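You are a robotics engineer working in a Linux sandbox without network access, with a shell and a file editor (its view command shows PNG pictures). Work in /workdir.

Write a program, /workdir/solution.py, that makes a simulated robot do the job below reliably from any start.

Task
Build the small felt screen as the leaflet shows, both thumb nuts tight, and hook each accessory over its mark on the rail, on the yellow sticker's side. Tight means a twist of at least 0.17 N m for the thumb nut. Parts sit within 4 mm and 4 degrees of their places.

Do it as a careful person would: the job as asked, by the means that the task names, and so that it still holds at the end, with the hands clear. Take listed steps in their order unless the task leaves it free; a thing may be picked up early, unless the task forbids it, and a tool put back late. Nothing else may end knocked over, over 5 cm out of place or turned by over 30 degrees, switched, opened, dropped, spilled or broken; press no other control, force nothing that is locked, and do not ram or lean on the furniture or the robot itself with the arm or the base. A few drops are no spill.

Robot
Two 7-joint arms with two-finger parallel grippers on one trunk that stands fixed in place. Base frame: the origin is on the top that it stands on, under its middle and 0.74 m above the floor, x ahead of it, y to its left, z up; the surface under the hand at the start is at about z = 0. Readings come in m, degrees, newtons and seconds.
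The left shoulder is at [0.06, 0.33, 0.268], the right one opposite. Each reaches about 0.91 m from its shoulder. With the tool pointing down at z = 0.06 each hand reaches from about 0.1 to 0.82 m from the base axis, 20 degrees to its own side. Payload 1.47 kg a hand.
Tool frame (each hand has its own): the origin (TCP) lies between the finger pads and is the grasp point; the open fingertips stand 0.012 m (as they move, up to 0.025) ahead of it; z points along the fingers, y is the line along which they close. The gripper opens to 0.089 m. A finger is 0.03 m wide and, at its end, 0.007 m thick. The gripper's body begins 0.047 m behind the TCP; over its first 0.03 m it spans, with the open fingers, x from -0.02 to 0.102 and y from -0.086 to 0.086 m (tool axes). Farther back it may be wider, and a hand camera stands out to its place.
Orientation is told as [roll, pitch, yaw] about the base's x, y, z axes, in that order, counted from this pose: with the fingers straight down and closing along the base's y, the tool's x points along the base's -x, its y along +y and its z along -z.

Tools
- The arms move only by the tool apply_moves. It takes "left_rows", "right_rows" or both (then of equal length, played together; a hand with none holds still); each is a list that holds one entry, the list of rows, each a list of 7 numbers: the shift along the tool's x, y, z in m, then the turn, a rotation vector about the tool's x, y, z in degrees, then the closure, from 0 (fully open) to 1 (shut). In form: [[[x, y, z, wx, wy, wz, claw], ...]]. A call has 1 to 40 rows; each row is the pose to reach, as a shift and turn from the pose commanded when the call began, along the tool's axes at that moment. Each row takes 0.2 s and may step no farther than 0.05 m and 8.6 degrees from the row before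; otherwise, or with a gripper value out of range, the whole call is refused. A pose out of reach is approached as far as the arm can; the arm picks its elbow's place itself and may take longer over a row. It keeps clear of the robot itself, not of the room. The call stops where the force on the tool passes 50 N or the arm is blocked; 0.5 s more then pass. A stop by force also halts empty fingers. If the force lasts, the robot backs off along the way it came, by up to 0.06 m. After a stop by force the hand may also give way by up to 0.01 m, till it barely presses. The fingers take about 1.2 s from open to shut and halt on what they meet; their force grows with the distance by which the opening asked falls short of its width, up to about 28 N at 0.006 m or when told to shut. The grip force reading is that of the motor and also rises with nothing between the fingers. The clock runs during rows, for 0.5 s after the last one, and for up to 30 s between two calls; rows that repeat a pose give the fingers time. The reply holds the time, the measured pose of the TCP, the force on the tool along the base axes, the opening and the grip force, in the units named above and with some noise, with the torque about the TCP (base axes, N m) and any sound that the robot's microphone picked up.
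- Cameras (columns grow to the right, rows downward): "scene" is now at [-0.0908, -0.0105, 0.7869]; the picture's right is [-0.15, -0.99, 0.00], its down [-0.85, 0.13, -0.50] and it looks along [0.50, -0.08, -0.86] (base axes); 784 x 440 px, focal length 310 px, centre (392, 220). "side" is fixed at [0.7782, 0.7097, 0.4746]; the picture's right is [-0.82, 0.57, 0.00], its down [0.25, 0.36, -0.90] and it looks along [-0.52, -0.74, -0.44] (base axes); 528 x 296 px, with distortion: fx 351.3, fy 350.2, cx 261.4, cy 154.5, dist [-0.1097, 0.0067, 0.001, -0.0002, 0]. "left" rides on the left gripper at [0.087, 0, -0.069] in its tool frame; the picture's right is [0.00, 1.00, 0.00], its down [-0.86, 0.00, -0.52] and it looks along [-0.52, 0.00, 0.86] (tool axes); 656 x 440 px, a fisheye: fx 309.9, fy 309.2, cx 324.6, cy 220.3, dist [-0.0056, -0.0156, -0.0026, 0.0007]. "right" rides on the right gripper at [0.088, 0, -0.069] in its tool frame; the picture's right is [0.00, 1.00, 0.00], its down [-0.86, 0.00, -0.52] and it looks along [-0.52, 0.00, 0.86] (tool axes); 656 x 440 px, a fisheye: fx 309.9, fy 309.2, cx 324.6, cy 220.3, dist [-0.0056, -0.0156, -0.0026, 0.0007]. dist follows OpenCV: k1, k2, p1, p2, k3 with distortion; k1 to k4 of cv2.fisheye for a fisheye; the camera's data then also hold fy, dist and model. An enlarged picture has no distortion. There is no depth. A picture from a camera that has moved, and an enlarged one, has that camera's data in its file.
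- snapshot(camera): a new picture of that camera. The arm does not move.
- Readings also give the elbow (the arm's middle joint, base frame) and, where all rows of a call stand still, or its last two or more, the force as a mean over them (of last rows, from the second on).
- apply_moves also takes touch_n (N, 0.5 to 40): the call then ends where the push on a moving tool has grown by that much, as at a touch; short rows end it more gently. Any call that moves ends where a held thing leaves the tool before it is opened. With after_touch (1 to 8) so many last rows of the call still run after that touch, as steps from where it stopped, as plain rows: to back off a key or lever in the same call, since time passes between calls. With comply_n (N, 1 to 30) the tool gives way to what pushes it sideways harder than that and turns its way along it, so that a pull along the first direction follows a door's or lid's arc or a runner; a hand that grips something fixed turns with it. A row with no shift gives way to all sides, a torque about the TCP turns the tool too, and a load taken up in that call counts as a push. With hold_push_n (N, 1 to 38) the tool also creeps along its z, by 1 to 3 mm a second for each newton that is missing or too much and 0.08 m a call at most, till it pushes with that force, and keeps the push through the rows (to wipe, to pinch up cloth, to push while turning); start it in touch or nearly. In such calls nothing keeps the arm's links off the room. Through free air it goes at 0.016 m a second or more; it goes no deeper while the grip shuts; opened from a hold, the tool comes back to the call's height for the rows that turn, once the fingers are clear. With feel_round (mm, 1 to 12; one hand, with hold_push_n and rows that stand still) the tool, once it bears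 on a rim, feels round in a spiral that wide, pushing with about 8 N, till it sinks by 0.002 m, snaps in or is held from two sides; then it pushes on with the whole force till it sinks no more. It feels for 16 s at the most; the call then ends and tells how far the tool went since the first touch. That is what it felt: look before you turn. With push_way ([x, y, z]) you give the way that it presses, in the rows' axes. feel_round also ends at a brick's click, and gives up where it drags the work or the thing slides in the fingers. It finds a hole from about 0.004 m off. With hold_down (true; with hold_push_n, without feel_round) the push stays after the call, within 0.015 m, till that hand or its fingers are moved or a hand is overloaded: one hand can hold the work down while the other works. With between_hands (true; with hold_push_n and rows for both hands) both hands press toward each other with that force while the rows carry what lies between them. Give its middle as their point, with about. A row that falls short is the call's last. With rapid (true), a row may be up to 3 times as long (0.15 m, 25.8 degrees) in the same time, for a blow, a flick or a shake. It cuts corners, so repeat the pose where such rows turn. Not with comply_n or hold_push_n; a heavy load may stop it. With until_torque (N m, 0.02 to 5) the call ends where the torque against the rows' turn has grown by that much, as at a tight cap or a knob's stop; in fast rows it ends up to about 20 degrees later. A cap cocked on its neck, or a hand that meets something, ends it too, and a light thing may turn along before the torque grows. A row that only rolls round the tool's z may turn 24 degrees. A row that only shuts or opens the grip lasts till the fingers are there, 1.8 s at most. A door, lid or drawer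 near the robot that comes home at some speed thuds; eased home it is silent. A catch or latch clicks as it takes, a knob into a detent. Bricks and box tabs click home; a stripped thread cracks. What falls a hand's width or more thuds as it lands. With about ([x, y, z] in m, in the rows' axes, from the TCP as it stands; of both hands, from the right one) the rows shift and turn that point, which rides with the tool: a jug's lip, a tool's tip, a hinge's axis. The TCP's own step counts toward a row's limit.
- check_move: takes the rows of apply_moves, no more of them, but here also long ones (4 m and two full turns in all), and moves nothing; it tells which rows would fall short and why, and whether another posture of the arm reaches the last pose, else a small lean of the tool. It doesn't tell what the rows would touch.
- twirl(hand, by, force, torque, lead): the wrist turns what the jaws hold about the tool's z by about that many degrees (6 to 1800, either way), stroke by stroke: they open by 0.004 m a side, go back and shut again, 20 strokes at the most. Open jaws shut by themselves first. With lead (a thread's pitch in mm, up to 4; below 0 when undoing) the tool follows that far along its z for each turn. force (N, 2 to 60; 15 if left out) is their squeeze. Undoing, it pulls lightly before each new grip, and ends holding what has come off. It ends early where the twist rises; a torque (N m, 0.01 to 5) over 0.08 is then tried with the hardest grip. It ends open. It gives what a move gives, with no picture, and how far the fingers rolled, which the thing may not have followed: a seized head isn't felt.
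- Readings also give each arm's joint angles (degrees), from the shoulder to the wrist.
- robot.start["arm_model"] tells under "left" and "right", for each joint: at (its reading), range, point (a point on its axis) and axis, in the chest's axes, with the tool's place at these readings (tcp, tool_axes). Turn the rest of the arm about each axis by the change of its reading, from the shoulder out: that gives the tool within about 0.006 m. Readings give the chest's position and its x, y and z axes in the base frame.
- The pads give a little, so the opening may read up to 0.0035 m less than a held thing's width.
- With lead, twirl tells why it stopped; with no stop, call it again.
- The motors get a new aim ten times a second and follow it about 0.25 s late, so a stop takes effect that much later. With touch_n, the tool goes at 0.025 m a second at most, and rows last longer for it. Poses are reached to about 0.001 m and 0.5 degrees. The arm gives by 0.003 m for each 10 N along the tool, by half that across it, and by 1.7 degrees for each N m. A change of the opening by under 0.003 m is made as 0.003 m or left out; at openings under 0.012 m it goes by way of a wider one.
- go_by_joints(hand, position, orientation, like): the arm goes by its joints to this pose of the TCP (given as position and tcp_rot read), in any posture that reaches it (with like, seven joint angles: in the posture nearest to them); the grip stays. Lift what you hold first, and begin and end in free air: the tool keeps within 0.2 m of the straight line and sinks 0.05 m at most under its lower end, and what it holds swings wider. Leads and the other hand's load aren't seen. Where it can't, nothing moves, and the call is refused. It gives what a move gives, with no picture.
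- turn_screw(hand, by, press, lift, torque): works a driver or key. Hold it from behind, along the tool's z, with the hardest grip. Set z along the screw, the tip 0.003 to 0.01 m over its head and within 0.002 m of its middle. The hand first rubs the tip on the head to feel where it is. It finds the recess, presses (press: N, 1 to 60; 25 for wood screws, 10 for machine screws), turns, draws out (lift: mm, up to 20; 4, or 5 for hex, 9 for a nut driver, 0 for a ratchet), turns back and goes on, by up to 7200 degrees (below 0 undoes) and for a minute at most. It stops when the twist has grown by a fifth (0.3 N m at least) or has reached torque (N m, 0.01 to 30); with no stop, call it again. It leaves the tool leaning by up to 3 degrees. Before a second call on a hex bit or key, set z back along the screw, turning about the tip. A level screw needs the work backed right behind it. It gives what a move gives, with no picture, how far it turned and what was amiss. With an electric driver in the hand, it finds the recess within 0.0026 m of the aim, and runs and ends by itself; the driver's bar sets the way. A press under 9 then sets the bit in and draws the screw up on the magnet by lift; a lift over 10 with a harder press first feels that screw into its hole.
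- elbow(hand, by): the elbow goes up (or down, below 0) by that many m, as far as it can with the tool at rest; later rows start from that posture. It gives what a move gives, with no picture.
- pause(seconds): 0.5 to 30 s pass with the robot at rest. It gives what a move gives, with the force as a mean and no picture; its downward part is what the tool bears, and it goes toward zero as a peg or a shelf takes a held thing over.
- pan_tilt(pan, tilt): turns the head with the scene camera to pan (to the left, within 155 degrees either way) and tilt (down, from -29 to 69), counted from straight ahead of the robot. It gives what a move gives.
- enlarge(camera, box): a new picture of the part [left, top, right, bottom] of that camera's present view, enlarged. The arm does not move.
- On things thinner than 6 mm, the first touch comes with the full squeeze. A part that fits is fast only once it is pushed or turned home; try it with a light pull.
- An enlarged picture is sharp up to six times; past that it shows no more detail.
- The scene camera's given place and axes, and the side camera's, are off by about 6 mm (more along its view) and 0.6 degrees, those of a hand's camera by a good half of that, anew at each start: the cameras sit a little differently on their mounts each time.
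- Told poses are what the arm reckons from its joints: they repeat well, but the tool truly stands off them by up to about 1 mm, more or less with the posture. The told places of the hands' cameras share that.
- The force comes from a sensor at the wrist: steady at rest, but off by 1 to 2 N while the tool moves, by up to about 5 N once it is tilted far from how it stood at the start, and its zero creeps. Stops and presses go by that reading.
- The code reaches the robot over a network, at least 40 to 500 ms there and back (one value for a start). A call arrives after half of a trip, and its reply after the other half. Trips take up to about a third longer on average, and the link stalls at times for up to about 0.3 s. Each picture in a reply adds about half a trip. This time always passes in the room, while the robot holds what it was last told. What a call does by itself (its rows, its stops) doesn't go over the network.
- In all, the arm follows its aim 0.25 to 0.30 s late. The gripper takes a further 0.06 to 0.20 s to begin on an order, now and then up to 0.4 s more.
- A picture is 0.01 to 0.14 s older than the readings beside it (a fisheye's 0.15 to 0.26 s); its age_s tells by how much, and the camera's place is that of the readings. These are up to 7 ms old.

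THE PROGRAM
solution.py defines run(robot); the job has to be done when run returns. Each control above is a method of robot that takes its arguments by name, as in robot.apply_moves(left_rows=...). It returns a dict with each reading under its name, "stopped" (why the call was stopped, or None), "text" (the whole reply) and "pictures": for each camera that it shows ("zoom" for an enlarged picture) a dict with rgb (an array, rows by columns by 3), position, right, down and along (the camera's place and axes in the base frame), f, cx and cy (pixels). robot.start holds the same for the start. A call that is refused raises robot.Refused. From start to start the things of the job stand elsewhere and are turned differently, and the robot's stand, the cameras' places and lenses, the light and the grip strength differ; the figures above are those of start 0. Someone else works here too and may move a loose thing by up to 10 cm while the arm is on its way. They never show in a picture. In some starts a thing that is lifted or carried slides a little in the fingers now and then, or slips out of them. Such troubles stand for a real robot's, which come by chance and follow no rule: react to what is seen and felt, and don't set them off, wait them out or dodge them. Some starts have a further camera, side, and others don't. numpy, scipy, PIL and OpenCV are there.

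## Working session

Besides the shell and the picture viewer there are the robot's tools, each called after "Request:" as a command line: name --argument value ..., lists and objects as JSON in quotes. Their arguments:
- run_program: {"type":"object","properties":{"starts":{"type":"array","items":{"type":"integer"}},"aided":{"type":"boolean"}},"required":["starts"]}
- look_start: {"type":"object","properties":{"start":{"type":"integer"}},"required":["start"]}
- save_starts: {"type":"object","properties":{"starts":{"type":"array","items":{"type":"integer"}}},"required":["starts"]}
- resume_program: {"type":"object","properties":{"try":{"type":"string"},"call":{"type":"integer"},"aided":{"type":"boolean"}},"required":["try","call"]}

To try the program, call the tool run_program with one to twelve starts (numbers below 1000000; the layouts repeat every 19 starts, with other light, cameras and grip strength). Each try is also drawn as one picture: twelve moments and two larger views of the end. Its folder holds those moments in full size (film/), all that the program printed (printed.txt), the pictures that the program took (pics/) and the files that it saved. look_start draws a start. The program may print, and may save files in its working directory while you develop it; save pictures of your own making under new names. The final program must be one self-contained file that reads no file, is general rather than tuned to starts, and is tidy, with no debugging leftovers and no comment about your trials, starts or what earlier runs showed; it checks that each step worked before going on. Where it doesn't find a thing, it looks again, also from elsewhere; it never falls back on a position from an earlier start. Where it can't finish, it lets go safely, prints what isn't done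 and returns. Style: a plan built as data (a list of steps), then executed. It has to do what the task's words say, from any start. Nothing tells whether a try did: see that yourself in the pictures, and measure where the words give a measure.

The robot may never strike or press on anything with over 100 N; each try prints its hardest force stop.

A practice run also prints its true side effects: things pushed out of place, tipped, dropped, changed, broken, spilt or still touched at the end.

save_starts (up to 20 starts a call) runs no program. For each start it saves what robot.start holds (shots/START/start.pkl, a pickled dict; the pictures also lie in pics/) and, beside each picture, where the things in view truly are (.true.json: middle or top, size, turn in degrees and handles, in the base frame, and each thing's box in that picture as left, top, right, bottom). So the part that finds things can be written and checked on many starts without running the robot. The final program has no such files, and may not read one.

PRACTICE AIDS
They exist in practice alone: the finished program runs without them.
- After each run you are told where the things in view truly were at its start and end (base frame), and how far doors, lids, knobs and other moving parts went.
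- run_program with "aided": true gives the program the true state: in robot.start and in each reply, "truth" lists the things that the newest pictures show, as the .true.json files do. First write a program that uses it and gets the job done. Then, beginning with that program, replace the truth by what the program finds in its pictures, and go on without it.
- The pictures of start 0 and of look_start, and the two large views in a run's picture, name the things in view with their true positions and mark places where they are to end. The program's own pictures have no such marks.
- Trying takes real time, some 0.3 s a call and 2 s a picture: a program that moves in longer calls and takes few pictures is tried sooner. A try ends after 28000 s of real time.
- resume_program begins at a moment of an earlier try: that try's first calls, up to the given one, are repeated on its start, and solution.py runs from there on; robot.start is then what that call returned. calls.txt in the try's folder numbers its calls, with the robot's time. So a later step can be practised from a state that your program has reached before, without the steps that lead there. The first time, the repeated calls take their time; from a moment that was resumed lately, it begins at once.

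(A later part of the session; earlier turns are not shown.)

```bash
cd /workdir && wc -l dev/src/*.py dev/*.py && cat dev/resume.txt
```

```text
   106 dev/src/10_geometry.py
   277 dev/src/20_shapes.py
   315 dev/src/30_vision.py
   252 dev/src/40_motion.py
   155 dev/src/45_things.py
   353 dev/src/50_bench.py
   240 dev/src/60_hands.py
   394 dev/src/70_job.py
    29 dev/src/80_run.py
    26 dev/acc.py
    43 dev/base0.py
    10 dev/build.py
    28 dev/cam.py
   121 dev/debug.py
     9 dev/ds.py
    55 dev/e1.py
     6 dev/ed.py
    21 dev/g1.py
    18 dev/g2.py
     8 dev/g3.py
     6 dev/g4.py
    14 dev/g5.py
    37 dev/g6.py
    45 dev/g7.py
     5 dev/h1.py
    16 dev/h2.py
    26 dev/h3.py
    19 dev/h4.py
    10 dev/leaf.py
  2236 dev/lib.py
     8 dev/list.py
    12 dev/list2.py
    26 dev/m1.py
    15 dev/m2.py
    31 dev/m3.py
    16 dev/m4.py
     4 dev/m5.py
    80 dev/mock.py
    12 dev/mont.py
    18 dev/p1.py
    17 dev/p2.py
    12 dev/sum.py
    31 dev/t1.py
    52 dev/t2.py
    15 dev/t3.py
    23 dev/t4.py
    19 dev/t5.py
    15 dev/t6.py
    28 dev/t7.py
    96 dev/vis.py
     3 dev/x1.py
    31 dev/x2.py
    26 dev/x3.py
    15 dev/x4.py
    24 dev/x5.py
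    20 dev/x6.py
    28 dev/x7.py
    16 dev/x8.py
    23 dev/x9.py
    19 dev/x_survey.py
     1 dev/xcfg.py
    44 dev/xdrop.py
  5660 total
runs/035_start35/ck_survey.pkl
```

```bash
cd /workdir && cat dev/src/10_geometry.py dev/src/20_shapes.py
```

```text
"""Builds the small felt screen of the leaflet and hangs its four accessories on the rail.

The parts are found by matching their models to the pictures. The job is the list PLAN; each
step fetches one part, lines it up with its place by the hand's camera, sets it in by touch and
checks the result. Lengths are in m and angles in degrees, except where a name or a comment says mm.
"""
import collections
import functools
import itertools
from dataclasses import dataclass, replace

import cv2
import numpy as np
from scipy.spatial import ConvexHull, Delaunay
from scipy.spatial.transform import Rotation

MM = 0.001
FULL_OPENING = 0.0888


class Setback(Exception):
    """An attempt did not work out; the step may be tried again."""


class Refusal(Setback):
    """The robot did not accept a call, and nothing moved."""


class Mishap(Setback):
    """A setback that came by chance and says nothing against the way that was chosen."""


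# ---------------------------------------------------------------- poses (4 x 4 matrices)

def frame(x=0.0, y=0.0, z=0.0, yaw=0.0, pitch=0.0, roll=0.0):
    pose = np.eye(4)
    pose[:3, :3] = Rotation.from_euler("xyz", [roll, pitch, yaw], degrees=True).as_matrix()
    pose[:3, 3] = x, y, z
    return pose


def nudge(vector):
    """The pose of a shift and a rotation vector in radians."""
    pose = np.eye(4)
    pose[:3, :3] = cv2.Rodrigues(np.asarray(vector[3:6], float))[0]
    pose[:3, 3] = vector[:3]
    return pose


def as_vector(pose):
    return np.r_[pose[:3, 3], Rotation.from_matrix(pose[:3, :3]).as_rotvec()]


def inverse(pose):
    return np.linalg.inv(pose)


def carry(pose, points):
    return np.asarray(points, float) @ pose[:3, :3].T + pose[:3, 3]


def carry_all(poses, points):
    return points @ poses[:, :3, :3].transpose(0, 2, 1) + poses[:, None, :3, 3]


def shifted(pose, shift):
    moved = pose.copy()
    moved[:3, 3] += shift
    return moved


def raised(pose, height):
    return shifted(pose, [0.0, 0.0, height])


def heading(pose):
    return np.degrees(np.arctan2(pose[1, 0], pose[0, 0]))


def tilt(pose):
    """The angle between the pose's z axis and straight up."""
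    return np.degrees(np.arccos(np.clip(pose[2, 2], -1, 1)))


def level(pose, z=0.0):
    """The pose set upright at a height."""
    return frame(*pose[:2, 3], z, heading(pose))


def gap_between(a, b):
    """Distance and angle between two poses."""
    step = as_vector(inverse(a) @ b)
    return np.linalg.norm(step[:3]), np.degrees(np.linalg.norm(step[3:]))


def lengths(vectors):
    return np.linalg.norm(vectors, axis=-1)


def wrap(angle):
    return (angle + 180.0) % 360.0 - 180.0


FINGERS_DOWN = np.diag([-1.0, 1.0, -1.0, 1.0])


# ---------------------------------------------------------------- models of the parts

class Shape:
    """A rigid thing as boxes and upright cylinders, with the edges and colours that a camera sees.

    The building methods take mm.
    """

    def __init__(self, colour=None):
        self.colour = colour
        self.boxes = np.zeros((0, 2, 3))
        self.drums = []
        self.points = np.zeros((0, 3))
        self.tangents = np.zeros((0, 3))
        self.labels = np.zeros(0, int)
        self.spots, self.marks = [], []
        self.members = [self]

    def add_edges(self, points, tangents, labels=0):
        """Points with the same label belong to one edge."""
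        labels = np.broadcast_to(labels, len(points)) + self.labels.max(initial=0) + 1
        self.points = np.vstack([self.points, points])
        self.tangents = np.vstack([self.tangents, np.broadcast_to(tangents, np.shape(points))])
        self.labels = np.r_[self.labels, labels]

    def line(self, start, end):
        start, end = np.array(start, float), np.array(end, float)
        length = np.linalg.norm(end - start)
        count = int(np.clip(length / 3, 3, 36))
        share = np.linspace(0, 1, 2 * count + 1)[1::2, None] * 0.9 + 0.05
        self.add_edges((start + share * (end - start)) * MM, (end - start) / length, np.arange(count) // 18)

    def rectangle(self, xs, ys, z):
        for x in xs:
            self.line((x, ys[0], z), (x, ys[1], z))
        for y in ys:
            self.line((xs[0], y, z), (xs[1], y, z))

    def circle(self, x, y, z, radius, count=24):
        angle = np.linspace(0, 2 * np.pi, count, endpoint=False)
        ring = np.c_[np.cos(angle), np.sin(angle), 0 * angle]
        self.add_edges((ring * radius + (x, y, z)) * MM, np.cross([0, 0, 1], ring), np.arange(count) * 4 // count)

    def box(self, xs, ys, zs, edges="top bottom sides", inset=0.15):
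        """A solid; its edges are drawn in a little because they are rounded."""
        self.boxes = np.vstack([self.boxes, [np.array([xs, ys, zs]).T * MM]])
        xs, ys, zs = ((low + inset, high - inset) for low, high in (xs, ys, zs))
        if "top" in edges:
            self.rectangle(xs, ys, zs[1])
        if "bottom" in edges:
            self.rectangle(xs, ys, zs[0])
        if "sides" in edges:
            for x, y in itertools.product(xs, ys):
                self.line((x, y, zs[0]), (x, y, zs[1]))

    def drum(self, radius, low, high):
        self.drums.append((0.0, 0.0, low * MM, high * MM, radius * MM))

    def paint(self, colour, xs, ys, zs):
        self.spots += [(colour, np.array(spot) * MM) for spot in itertools.product(xs, ys, zs)]

    def spots_at(self, pose):
        """The colours and places of the spots; marks show only while the top is up."""
        return self.marks + self.spots if tilt(pose) < 40 else self.spots

    def include(self, other, pose):
        """Adds another shape; one with solids may be turned by quarter turns only."""
        self.add_edges(carry(pose, other.points), other.tangents @ pose[:3, :3].T, other.labels)
        self.spots += [(colour, carry(pose, spot)) for colour, spot in other.spots]
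        self.boxes = np.vstack([self.boxes, np.sort(carry(pose, other.boxes), axis=1)])
        self.drums += [(*carry(pose, (x, y, low)), carry(pose, (x, y, high))[2], radius)
                       for x, y, low, high, radius in other.drums]
        self.members += other.members

    def solids(self):
        """All solids as boxes."""
        drums = [[(x - r, y - r, low), (x + r, y + r, high)] for x, y, low, high, r in self.drums]
        return np.array([*self.boxes, *drums]).reshape(-1, 2, 3)

    def corners(self):
        return np.array([c for box in self.solids() for c in itertools.product(*box.T)])

    def middle(self):
        return (self.corners().min(0) + self.corners().max(0)) / 2

    def skin(self):
        """Points all over the solids' faces."""
        grids = []
        for low, high in self.solids():
            ticks = [np.linspace(a, b, int((b - a) / (11 * MM)) + 2) for a, b in zip(low, high)]
            grid = np.array(list(itertools.product(*ticks)))
            grids.append(grid[((grid == low) | (grid == high)).any(1)])
        return np.vstack(grids)

    def hides(self, points, eye, grow=-0.45 * MM):
        """Which of the points this shape covers from the eye; all in the shape's axes."""
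        ray = eye - points
        ray[np.abs(ray) < 1e-9] = 1e-9
        hidden = np.zeros(len(points), bool)
        for low, high in self.boxes:
            a, b = (low - grow - points) / ray, (high + grow - points) / ray
            enter, leave = np.minimum(a, b).max(1), np.maximum(a, b).min(1)
            hidden |= (enter < leave) & (leave > 0) & (enter < 1)
        for x, y, low, high, radius in self.drums:
            a, b = (low - grow - points[:, 2]) / ray[:, 2], (high + grow - points[:, 2]) / ray[:, 2]
            enter, leave = np.maximum(np.minimum(a, b), 0), np.minimum(np.maximum(a, b), 1)
            start, way = points[:, :2] - (x, y), ray[:, :2]
            nearest = np.clip(-(start * way).sum(1) / (way ** 2).sum(1), enter, leave)
            hidden |= (enter < leave) & (lengths(start + nearest[:, None] * way) < radius + grow)
        return hidden

    def edges_from(self, eye):
        """Points, tangents and labels of the edges that show from the eye."""
        points, tangents, labels = [self.points], [self.tangents], [self.labels]
        for x, y, low, high, radius in self.drums:
            distance = np.hypot(eye[0] - x, eye[1] - y)
            for side in (-1, 1) if distance > 3 * radius else ():
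                angle = np.arctan2(eye[1] - y, eye[0] - x) + side * np.arccos(radius / distance)
                heights = np.linspace(low, high, 10)[1:-1]
                points.append([(x + radius * np.cos(angle), y + radius * np.sin(angle), z) for z in heights])
                tangents.append([(0, 0, 1)] * len(heights))
                labels.append([labels[-1][-1] + 1] * len(heights))
        points, tangents, labels = np.vstack(points), np.vstack(tangents), np.concatenate(labels)
        shown = ~self.hides(points, eye)
        return points[shown], tangents[shown], labels[shown]


def span(middle, size):
    return middle - size / 2, middle + size / 2


def foot_shape():
    shape = Shape("dark")
    shape.box(span(0, 350), span(0, 105), (2, 10), "top bottom", 0.25)
    for x in (-150, 150):
        for side in (-1, 1):
            shape.box(span(x + side * 15.25, 4), span(12.5, 28.5), (10, 32), "")
            shape.box(span(x, 34.5), span(12.5 + side * 12.25, 4), (10, 32), "")
        shape.rectangle(span(x, 27.4), span(12.5, 21.1), 31.7)
        shape.rectangle(span(x, 33.9), span(12.5, 27.8), 31.7)
        shape.rectangle(span(x, 34.5), span(12.5, 28.5), 10.1)
    shape.rectangle((-30, 30), (-47.6, -33.3), 10.4)
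    shape.paint("yellow", (0, -22, 22), (-40.5,), (10,))
    shape.paint("dark", (-165, 165, -110, 110, -50, 50), (44, -40), (10,))
    return shape


def post_shape():
    shape = Shape()
    for side in (-1, 1):
        shape.box(span(0, 26), span(side * 7.6, 4.8), (0, 155), inset=0.1)
    shape.box(span(0, 14), span(0, 10.4), (0, 155), "")
    for x, z in itertools.product((-6.9, 6.9), (0.1, 154.9)):
        shape.line((x, -5, z), (x, 5, z))
    shape.drum(3, 155, 177)
    shape.circle(0, 0, 177.9, 2.0, 10)
    shape.paint("edged", (0,), (0,), (150, 20, 85, 52, 118))
    shape.paint("plain", (-9, 9), (-7, 7), (150,))
    return shape


def panel_shape(colour, thickness=9):
    shape = Shape(colour if colour in HUES else None)
    shape.box(span(0, 284), span(0, thickness), (0, 66), inset=0.1)
    shape.paint(colour, (0, -132, 132, -90, 90, -45, 45), (0,), (63, 35))
    return shape


def rail_shape():
    shape = Shape()
    shape.box(span(0, 330), span(0, 20), (0, 14), inset=0.25)
    for x, z in itertools.product((-150, 150), (0, 14)):
        shape.circle(x, 0, z, 4.25, 12)
    for x in (-96, -32, 32, 96):
        shape.rectangle(span(x, 16), span(0, 9), 14.1)
    shape.marks = [("dark", np.array([x, 0, 14]) * MM) for x in (32, -96, 96, -32)]
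    shape.paint("edged", (160, -160, 0, 80, -80), (0,), (7,))
    shape.paint("light", (-125, -64, 0, 64, 125), (0,), (14,))
    return shape


def nut_shape():
    shape = Shape("dark")
    shape.drum(7.8, 0, 11)
    shape.drum(12.3, 11, 21.7)
    shape.circle(0, 0, 0.1, 7.8, 20)
    shape.circle(0, 0, 11.2, 12.2, 28)
    shape.circle(0, 0, 21.5, 12.2, 28)
    shape.paint("dark", (0, -6, 6), (0, -6, 6), (21,))
    return shape


def accessory_shape(colour, width, height, depth, rim):
    """The origin lies under the middle of the hook's gap, and y points to the hook's lip."""
    shape, xs, front = Shape(colour), span(0, width - 2 if rim else width), -13.9 - depth
    shape.box(xs, (-13.5, 13.5), (height - 3, height), "top", 0.2)
    shape.box(xs, (-13.5, -10.5), (0, height - 3), "sides", 0.2)
    shape.box(xs, (10.5, 13.5), (height - 17, height - 3), "bottom sides", 0.2)
    for x in xs:
        shape.line((x * 0.99, -10, height - 2.8), (x * 0.99, 10, height - 2.8))
    if rim:
        shape.box(span(0, width), (front, -13.5), (0, rim), "top bottom")
        shape.rectangle(span(0, width - 4.6), (front + 2.3, -15.8), rim - 0.2)
        for x in span(0, width - 0.8):
            shape.line((x, front + 0.4, 0), (x, front + 0.4, rim))
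    else:
        shape.box(span(0, width - 2), (front + 5.5, -13.5), (0, 5.5), "top bottom", 0.2)
        shape.box(xs, (front, front + 5.5), (0, 24.3), inset=0.2)
    across = (4 - width / 2, width / 2 - 4)
    shape.paint(colour, (0,), (0,), (height,))
    shape.paint(colour, across, (front + 4, -18), (rim or 6,))
    shape.paint(colour, across, (9, -9), (height,))
    shape.paint(colour, across, (front + 4, -15), (4,))
    return shape


def post_holder_shape():
    shape = Shape()
    shape.box(span(0, 60), span(0, 120), (0, 12), "top bottom")
    for y in (-35, 35):
        shape.rectangle(span(0, 39.7), span(y, 33.7), 27.85)
        for side in (-1, 1):
            shape.box(span(side * 17, 6), span(y, 34), (12, 28), "")
            shape.box(span(0, 40), span(y + side * 14, 6), (12, 28), "")
    shape.paint("wood", (0,), (0,), (12,))
    shape.paint("wood", (-25, 25), (-54, 54, 0), (12,))
    return shape


def panel_holder_shape():
    shape = Shape()
    shape.box(span(0, 140), span(0, 80), (0, 12), "bottom")
    for y in (-33, -15, 15, 33):
        shape.box(span(0, 140), span(y, 8), (12, 28), "")
    return shape


def leaflet_shape():
    """The leaning sheet with its printed frames, on the steps of a solid wedge; y runs to its back."""
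    shape, sheet = Shape(), Shape()
    sheet.rectangle((10, 192), (18, 75), 0)
    sheet.rectangle((-197, 0, 197), (10, 275), 0)
    sheet.rectangle((-197, 197), (98, 187), 0)
    for colour, x in (("green", 120), ("red", 52), ("yellow", 86), ("purple", 155)):
        sheet.paint(colour, (x,), (42,), (0,))
    sheet.paint("dark", (22, 180), (28,), (0,))
    sheet.paint("light", (-180, -20), (30, 80), (0,))
    shape.include(sheet, frame(0, -97.5 * MM, 0, roll=62))
    for low in range(0, 265, 22):
        shape.box(span(0, 420), (-96.5 + (low + 22) * 0.53, 96.5), (low, low + 22), "")
    return shape


def fingertip_reach(opening):
    """How far the fingertips stand ahead of the TCP."""
    return np.sqrt(0.055 ** 2 - (opening / 2 - 0.009) ** 2) - 0.0298


@functools.lru_cache(None)
def gripper_shape(opening, camera=True):
    """The gripper in the tool's axes."""
    shape, tip, inner = Shape(), fingertip_reach(opening) / MM, opening / 2 / MM
    for side in (-1, 1):
        for half, ys, zs in ((16, (0, 7), (tip - 42, tip)), (10, (7, 13), (tip - 42, tip - 10)),
                             (16, (4, 18), (tip - 70, tip - 40)), (8, (18, 50 - inner / 6), (-85, tip - 50))):
            shape.box((-half, half), sorted(side * (inner + y) for y in ys), zs, "")
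    shape.box((-26, 32), (-52, 52), (-85, -47), "")
    shape.box((-37, 37), (-52, 52), (-160, -85), "")
    shape.box((-57, -37), (-20, 20), (-122, -81), "")
    if camera:
        shape.box((37, 80), (-6, 6), (-128, -88), "")
        shape.box((77, 113), (-13, 13), (-101, -65), "")
    return shape
```

```bash
cd /workdir && cat dev/src/30_vision.py
```

```text
# ---------------------------------------------------------------- pictures and model matching

HUES = {"red": (0, 16), "wood": (32, 14), "yellow": (47, 16), "green": (140, 30),
        "blue": (212, 18), "purple": (266, 22)}


def ramp(values, low, high):
    return np.clip((values - low) / (high - low), 0, 1)


class View:
    """A camera at a pose; covers() lists the (shape, pose) of all that may stand in its way."""

    def __init__(self, data, eye, covers=list):
        self.size = np.array(np.shape(data["rgb"])[1::-1])
        self.eye = eye
        self.covers = covers
        self.focal = np.array([data["f"], data.get("fy", data["f"])], float)
        self.centre = np.array([data["cx"], data["cy"]], float) - 0.5
        self.fisheye = np.array(data["dist"]) if data.get("model") == "fisheye" else None

    def project(self, points):
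        local = (points - self.eye[:3, 3]) @ self.eye[:3, :3]
        if self.fisheye is None:
            return local[..., :2] / np.maximum(local[..., 2:], 1e-3) * self.focal + self.centre
        radius = lengths(local[..., :2]) + 1e-12
        angle = np.arctan2(radius, local[..., 2])
        bent = angle * np.polyval([*self.fisheye[::-1], 1], angle ** 2)
        return local[..., :2] * (bent / radius)[..., None] * self.focal + self.centre

    def inside(self, pixels, margin=0.0):
        return ((pixels > margin) & (pixels < self.size - 1 - margin)).all(-1)

    def shows(self, points, own, margin=2.0):
        """Which points lie in the picture with nothing in front of them but their own shape."""
        shown = self.inside(self.project(points), margin)
        for shape, pose in self.covers():
            if shape not in own.members and shown.any():
                back = inverse(pose)
                shown[shown] = ~shape.hides(carry(back, points[shown]), carry(back, self.eye[:3, 3]), 0.8 * MM)
        return shown

    def pixel_size(self, place):
        return np.linalg.norm(place - self.eye[:3, 3]) / self.focal[0]


class Picture(View):
    def __init__(self, data, eye, covers=list):
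        super().__init__(data, eye, covers)
        self.rgb = np.asarray(data["rgb"], np.float32)
        self.white = self.table_colour()
        self.tones = cv2.GaussianBlur(100 * np.sqrt(self.rgb / self.white + 0.02), (0, 0), 0.9)
        self.tints = {}

    def table_colour(self):
        pixels = self.rgb[::4, ::4].reshape(-1, 3) + 1
        level = pixels.mean(1)
        light = pixels[level >= 0.72 * np.percentile(level, 90)]
        return np.median(light, axis=0)

    @staticmethod
    def sample(image, pixels):
        pixels = np.clip(pixels, -9, 9999).astype(np.float32)
        return cv2.remap(image, pixels[..., 0], pixels[..., 1], cv2.INTER_LINEAR)

    def tint(self, colour):
        """How well each pixel goes with the colour, from 0 to 1."""
        if colour == "edged" and colour not in self.tints:
            plain = self.edge_layers(1).max(0) < 0.4
            table = self.eye[2, 3] / max(-self.eye[2, 2], 0.5) / self.focal[0]
            self.tints[colour] = ramp(cv2.distanceTransform(np.uint8(plain), cv2.DIST_L2, 3) * table, 20 * MM, 12 * MM)
        if colour not in self.tints:
            balanced = cv2.GaussianBlur((self.rgb / self.white).astype(np.float32), (0, 0), 1.0)
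            hue, strength, level = cv2.split(cv2.cvtColor(balanced, cv2.COLOR_RGB2HSV))
            plain = ramp(strength * np.minimum(level / 0.3, 1), 0.4, 0.25)
            if colour in HUES:
                middle, width = HUES[colour]
                least = {"yellow": 0.45, "wood": 0.2}.get(colour, 0.22)
                match = ramp(np.abs(wrap(hue - middle)), 1.5 * width, 0.8 * width)
                match *= ramp(strength, least, least + 0.12) * ramp(level, 0.08, 0.16)
            else:
                match = plain * {"dark": ramp(level, 0.68, 0.52), "light": ramp(level, 0.45, 0.7),
                                 "grey": ramp(level, 0.9, 0.72) * ramp(level, 0.1, 0.2),
                                 "plain": ramp(level, 0.2, 0.35)}[colour]
            self.tints[colour] = match.astype(np.float32)
        return self.tints[colour]

    def look_up(self, image, pixels, *layer):
        """The image's values at the pixels, and a half for those outside."""
        cells = np.clip(np.rint(pixels), 0, self.size - 1).astype(int)
        return np.where(self.inside(pixels), image[(*layer, cells[..., 1], cells[..., 0])], 0.5)

    def colour_at(self, colour, points):
        return self.look_up(self.tint(colour), self.project(points))

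    def edge_layers(self, slack):
        """For eight directions, how clearly an edge runs that way within slack pixels."""
        across, down = (cv2.Sobel(self.tones, cv2.CV_32F, *way) / 8 for way in ((1, 0), (0, 1)))
        noise = max(np.percentile(lengths(across), 40), 0.25)
        disc = cv2.getStructuringElement(cv2.MORPH_ELLIPSE, (2 * int(slack) + 1,) * 2)
        layers = []
        for angle in np.arange(8) * np.pi / 8:
            change = lengths(down * np.cos(angle) - across * np.sin(angle))
            change -= 1.2 * lengths(across * np.cos(angle) + down * np.sin(angle))
            layer = cv2.dilate(np.sqrt(ramp(change, 1.5 * noise, 5 * noise + 4)), disc)
            layers.append(cv2.GaussianBlur(layer, (0, 0), 0.4 * slack + 0.3))
        return np.array(layers)

    def match_edges(self, shape, pose, reach):
        """Looks for the shape's edges within reach of where the pose puts them.

        Gives for each edge point in view its place, how far the picture's edge lies off (m),
        how that distance changes as the point moves, how distinct the edge is (0 for none), and
        how many points share its edge.
        """
        points, tangents, labels = shape.edges_from(carry(inverse(pose), self.eye[:3, 3]))
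        points, tangents = carry(pose, points), tangents @ pose[:3, :3].T
        shown = self.shows(points, shape, 5)
        points, tangents, labels = points[shown], tangents[shown], labels[shown]
        if not len(points):
            return points, np.zeros(0), points, np.zeros(0), labels
        pixels = self.project(points)
        slopes = np.stack([self.project(points + step) - pixels for step in np.eye(3) * 1e-5], -1) / 1e-5
        along = np.einsum("nij,nj->ni", slopes, tangents)
        along /= lengths(along)[:, None] + 1e-9
        normal = along[:, ::-1] * (1, -1)
        levers = np.einsum("ni,nij->nj", normal, slopes)
        scale = lengths(levers)
        width = max(reach * np.median(scale), 1.5)
        steps = np.arange(-np.ceil(width) - 2, np.ceil(width) + 2.1, 0.5)
        line = pixels[:, None] + steps[:, None] * normal[:, None]
        profile = np.mean([self.sample(self.tones, line + k * along[:, None]) for k in (-3, -1.5, 0, 1.5, 3)], 0)
        change, steps = lengths(profile[:, 2:] - profile[:, :-2]), steps[1:-1]
        before, here, after = change[:, :-2], change[:, 1:-1], change[:, 2:]
        steps = steps[1:-1]
        peaks = (here >= before) & (here > after) & (np.abs(steps) <= width) & self.inside(line[:, 2:-2], 2)
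        rating = peaks * np.sqrt(here) * np.exp(-0.7 * (steps / width) ** 2)
        best = np.arange(len(points)), rating.argmax(1)
        bend = np.minimum(before[best] - 2 * here[best] + after[best], -1e-6)
        offset = steps[best[1]] + 0.25 * np.clip((before[best] - after[best]) / bend, -2, 2)
        noise = max(np.percentile(change, 30), 0.25)
        distinct = ramp(here[best], 2 * noise, 6 * noise + 1.5) * peaks[best]
        return points, offset / scale, levers / scale[:, None], distinct, np.bincount(labels)[labels]

    def spill(self, shape, pose):
        """How much of the shape's own colour there is just outside its outline."""
        if not shape.colour:
            return 0.0
        mask = np.zeros(self.size[::-1], np.uint8)
        for pixels in self.project(carry(pose, shape.corners())).reshape(-1, 8, 2):
            cv2.fillConvexPoly(mask, cv2.convexHull(np.clip(pixels, -9999, 9999).astype(np.int32)), 1)
        away = cv2.distanceTransform(1 - mask, cv2.DIST_L2, 3) * self.pixel_size(pose[:3, 3])
        ring = self.tint(shape.colour)[(away > 2.5 * MM) & (away < 8 * MM)]
        return ring.mean() if len(ring) else 0.0

    def edge_agreement(self, shape, pose):
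        """How well the picture's edges confirm the shape at this pose, from 0 to 1, and the share
        of the shape's edges that is in view."""
        slack = max(0.5 * MM, 0.8 * self.pixel_size(pose[:3, 3]))
        points, offset, _, distinct, _ = self.match_edges(shape, pose, 2.5 * slack)
        if len(points) < 8:
            return 0.0, 0.0
        return (np.mean(ramp(distinct, 0, 0.5) * (np.abs(offset) < slack)),
                len(points) / len(shape.edges_from(carry(inverse(pose), self.eye[:3, 3]))[0]))

    def colour_agreement(self, shape, pose):
        colours, spots = zip(*shape.spots_at(pose))
        spots = carry(pose, spots)
        return np.mean([self.colour_at(colours[index], spots[index])
                        for index in np.flatnonzero(self.shows(spots, shape))] or [1.0])


def rate(pictures, shape, pose):
    """The pictures' agreement with the shape's edges, weighted by how much each shows of them."""
    ratings, shares = np.transpose([picture.edge_agreement(shape, pose) for picture in pictures])
    return float(ratings @ shares / max(shares.sum(), 1e-3))


def likeness(pictures, shape, pose):
    """How much the pictures look like the shape at the pose by edges and colours, from 0 to 1.
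    Each may put it a little elsewhere, as the arm's readings are not exact."""
    ratings, shares = np.transpose([
        picture.edge_agreement(shape, fit([picture], shape, pose, (0.4, 0.4, 0.4, 0.1, 0.1, 0.2), 1 * MM))
        for picture in pictures])
    colours = [0.5 + 0.5 * picture.colour_agreement(shape, pose) for picture in pictures]
    return float(ratings * colours @ shares / max(shares.sum(), 0.15))


def search(picture, shape, guess, distance, angle):
    """The poses that look most like the shape, the best first, among those that lie as the guess
    does but are shifted over the table by up to distance and turned by up to angle."""
    (colour, spot), *spots = shape.spots_at(guess)
    anchor = carry(guess, spot)
    step = np.clip(distance / 12, 1 * MM, 3.5 * MM)
    ticks = np.arange(-distance, distance + step / 2, step)
    places = anchor + np.stack(np.meshgrid(ticks, ticks, [0.0]), -1).reshape(-1, 3)
    places = places[picture.colour_at(colour, places) > 0.3]
    if distance > 0.05:
        places = places[picture.shows(places, shape) & (places[:, 0] > -0.05)]
    radius = lengths((carry(guess, shape.points) - anchor)[:, :2]).max()
    turns = np.linspace(-angle, angle, 2 * int(np.radians(angle) * radius / step / 1.3) + 1)
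    turned = np.array([frame(yaw=turn) @ shifted(guess, -anchor) for turn in turns])
    place, turn = np.indices((len(places), len(turns))).reshape(2, -1)
    misses = np.zeros(len(place))
    for index, (colour, spot) in enumerate(spots):
        misses += 1 - picture.colour_at(colour, places[place] + carry_all(turned, spot[None])[turn, 0])
        keep = misses < 1.2 + 0.3 * index
        place, turn, misses = place[keep], turn[keep], misses[keep]
    if not len(place):
        return
    keep = np.argsort(misses)[:200000]
    poses, misses = turned[turn[keep]], 0.5 * misses[keep] / len(spots)
    poses[:, :3, 3] += places[place[keep]]
    layers = picture.edge_layers(max(0.7 * step / picture.pixel_size(places.mean(0)), 1))
    for count in (16, 90):
        ratings = rate_edges(picture, layers, shape, poses, count) - misses
        keep = np.argsort(-ratings)[:6000]
        poses, misses, ratings = poses[keep], misses[keep], ratings[keep]
    corners = carry_all(poses, shape.corners()[[0, -1]])
    while ratings.max() > 0:
        yield poses[ratings.argmax()]
        ratings[lengths(corners - corners[ratings.argmax()]).max(1) < 3.5 * step] = 0


def rate_edges(picture, layers, shape, poses, count):
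    """How well the picture's edges go with the shape at each of many poses, judged by some points."""
    eyes = np.einsum("nji,nj->ni", poses[:, :3, :3], picture.eye[:3, 3] - poses[:, :3, 3])
    sides, ratings = np.rint(4 * eyes / lengths(eyes)[:, None]) @ (1, 10, 100), np.zeros(len(poses))
    for side in np.unique(sides):
        members = np.flatnonzero(sides == side)
        points, tangents, _ = shape.edges_from(eyes[members].mean(0))
        some = slice(None, None, len(points) // count + 1)
        pixels = picture.project(carry_all(poses[members], points[some]))
        way = picture.project(carry_all(poses[members], points[some] + 1e-4 * tangents[some])) - pixels
        direction = np.rint(np.arctan2(way[..., 1], way[..., 0]) * 8 / np.pi).astype(int) % 8
        ratings[members] = picture.look_up(layers, pixels, direction).mean(1)
    return ratings


def edge_equations(picture, shape, pose, reach):
    """Edge points with weighted offsets and levers; points far off or faint count for little."""
    points, offset, levers, distinct, company = picture.match_edges(shape, pose, reach)
    spread = max(0.3 * reach, 0.15 * MM, 0.3 * picture.pixel_size(pose[:3, 3]))
    weight = np.sqrt(distinct / (1 + (offset / spread) ** 2) * 2 / np.maximum(company, 3)) / spread
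    return points, offset * weight, levers * weight[:, None]


def moment_rows(points, levers, pose):
    """How the offsets change with a small shift and turn of a body, in the axes of its pose."""
    return np.c_[levers @ pose[:3, :3], np.cross(points - pose[:3, 3], levers) @ pose[:3, :3]]


def narrowing(reach):
    """Search widths from reach down to half a millimetre, each used twice."""
    count = max(2, int(np.log(reach / (0.5 * MM)) / np.log(1.6)) + 1)
    return np.repeat(np.geomspace(reach, 0.5 * MM, count), 2)


def fit(pictures, shape, guess, doubt, reach, pivot=None):
    """The pose near the guess at which the shape's edges lie on those of the pictures.

    doubt tells how far the guess may be off, in mm along and degrees about the axes of the pivot,
    which are the base's axes at the shape's origin unless given.
    """
    pivot = frame(*guess[:3, 3]) if pivot is None else pivot
    inner = inverse(pivot) @ guess
    stiffness = np.diag(1 / np.r_[np.array(doubt[:3]) * MM, np.radians(doubt[3:])])
    moved = pivot
    for width in narrowing(reach):
        rows, wanted = [stiffness], [-stiffness @ as_vector(inverse(pivot) @ moved)]
        for picture in pictures:
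            points, offset, levers = edge_equations(picture, shape, moved @ inner, width)
            rows.append(moment_rows(points, levers, moved))
            wanted.append(offset)
        moved = moved @ nudge(np.linalg.lstsq(np.vstack(rows), np.concatenate(wanted), rcond=None)[0])
    return moved @ inner


def best_fit(pictures, shape, guesses, doubt, reach, pivot):
    """The best of the fits from several guesses, favouring the first; the pivot is in the shape's axes."""
    poses = [fit(pictures, shape, guess, doubt, reach, guess @ pivot) for guess in guesses]
    log("  fits", *["%.2f:%.1f,%.1f" % (rate(pictures, shape, p), *(inverse(guesses[0] @ pivot) @ p @ pivot)[:2, 3] * 1e3) for p in poses])  #D
    return max(poses, key=lambda pose: rate(pictures, shape, pose) - 20 * lengths(carry(pose - guesses[0], pivot[:3, 3])))


def fit_mount(pictures, shape, poses):
    """Finds how a hand's camera sits off its told place, from views of one thing on the table
    and the pose that each of them gives for it.

    Each view may also be shifted a little by itself, as the arm's readings are not exact.
    Gives the camera's correction and the thing's pose.
    """
    doubt = np.r_[[4 * MM] * 3, [0.006] * 3, 0.02, 0.02, 1e-5, 1e-5, 1e-5, 0.1, [0.35 * MM] * 3 * len(poses)]
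    state = np.r_[np.zeros(12), np.ravel([(poses[0] - pose)[:3, 3] for pose in poses])]
    told, upright = [picture.eye for picture in pictures], frame(*poses[0][:2, 3])
    state[14::3] -= poses[0][2, 3]
    for width in narrowing(2.5 * MM):
        place = upright @ nudge(state[6:12])
        placed = place @ frame(yaw=heading(poses[0]))
        rows, wanted = [np.diag(1 / doubt)], [-state / doubt]
        for index, picture in enumerate(pictures):
            own = slice(12 + 3 * index, 15 + 3 * index)
            picture.eye = shifted(told[index] @ nudge(state[:6]), state[own])
            points, offset, levers = edge_equations(picture, shape, placed, width)
            block = np.zeros((len(points), len(doubt)))
            block[:, :6] = -moment_rows(points, levers, picture.eye)
            block[:, 6:12] = moment_rows(points, levers, place)
            block[:, own] = -levers
            rows.append(block)
            wanted.append(offset)
        state += np.linalg.lstsq(np.vstack(rows) * doubt, np.concatenate(wanted), rcond=None)[0] * doubt
    log("mount", show(nudge(state[:6])), "own", state[12:] * 1e3)  #D
    return nudge(state[:6]), placed
```

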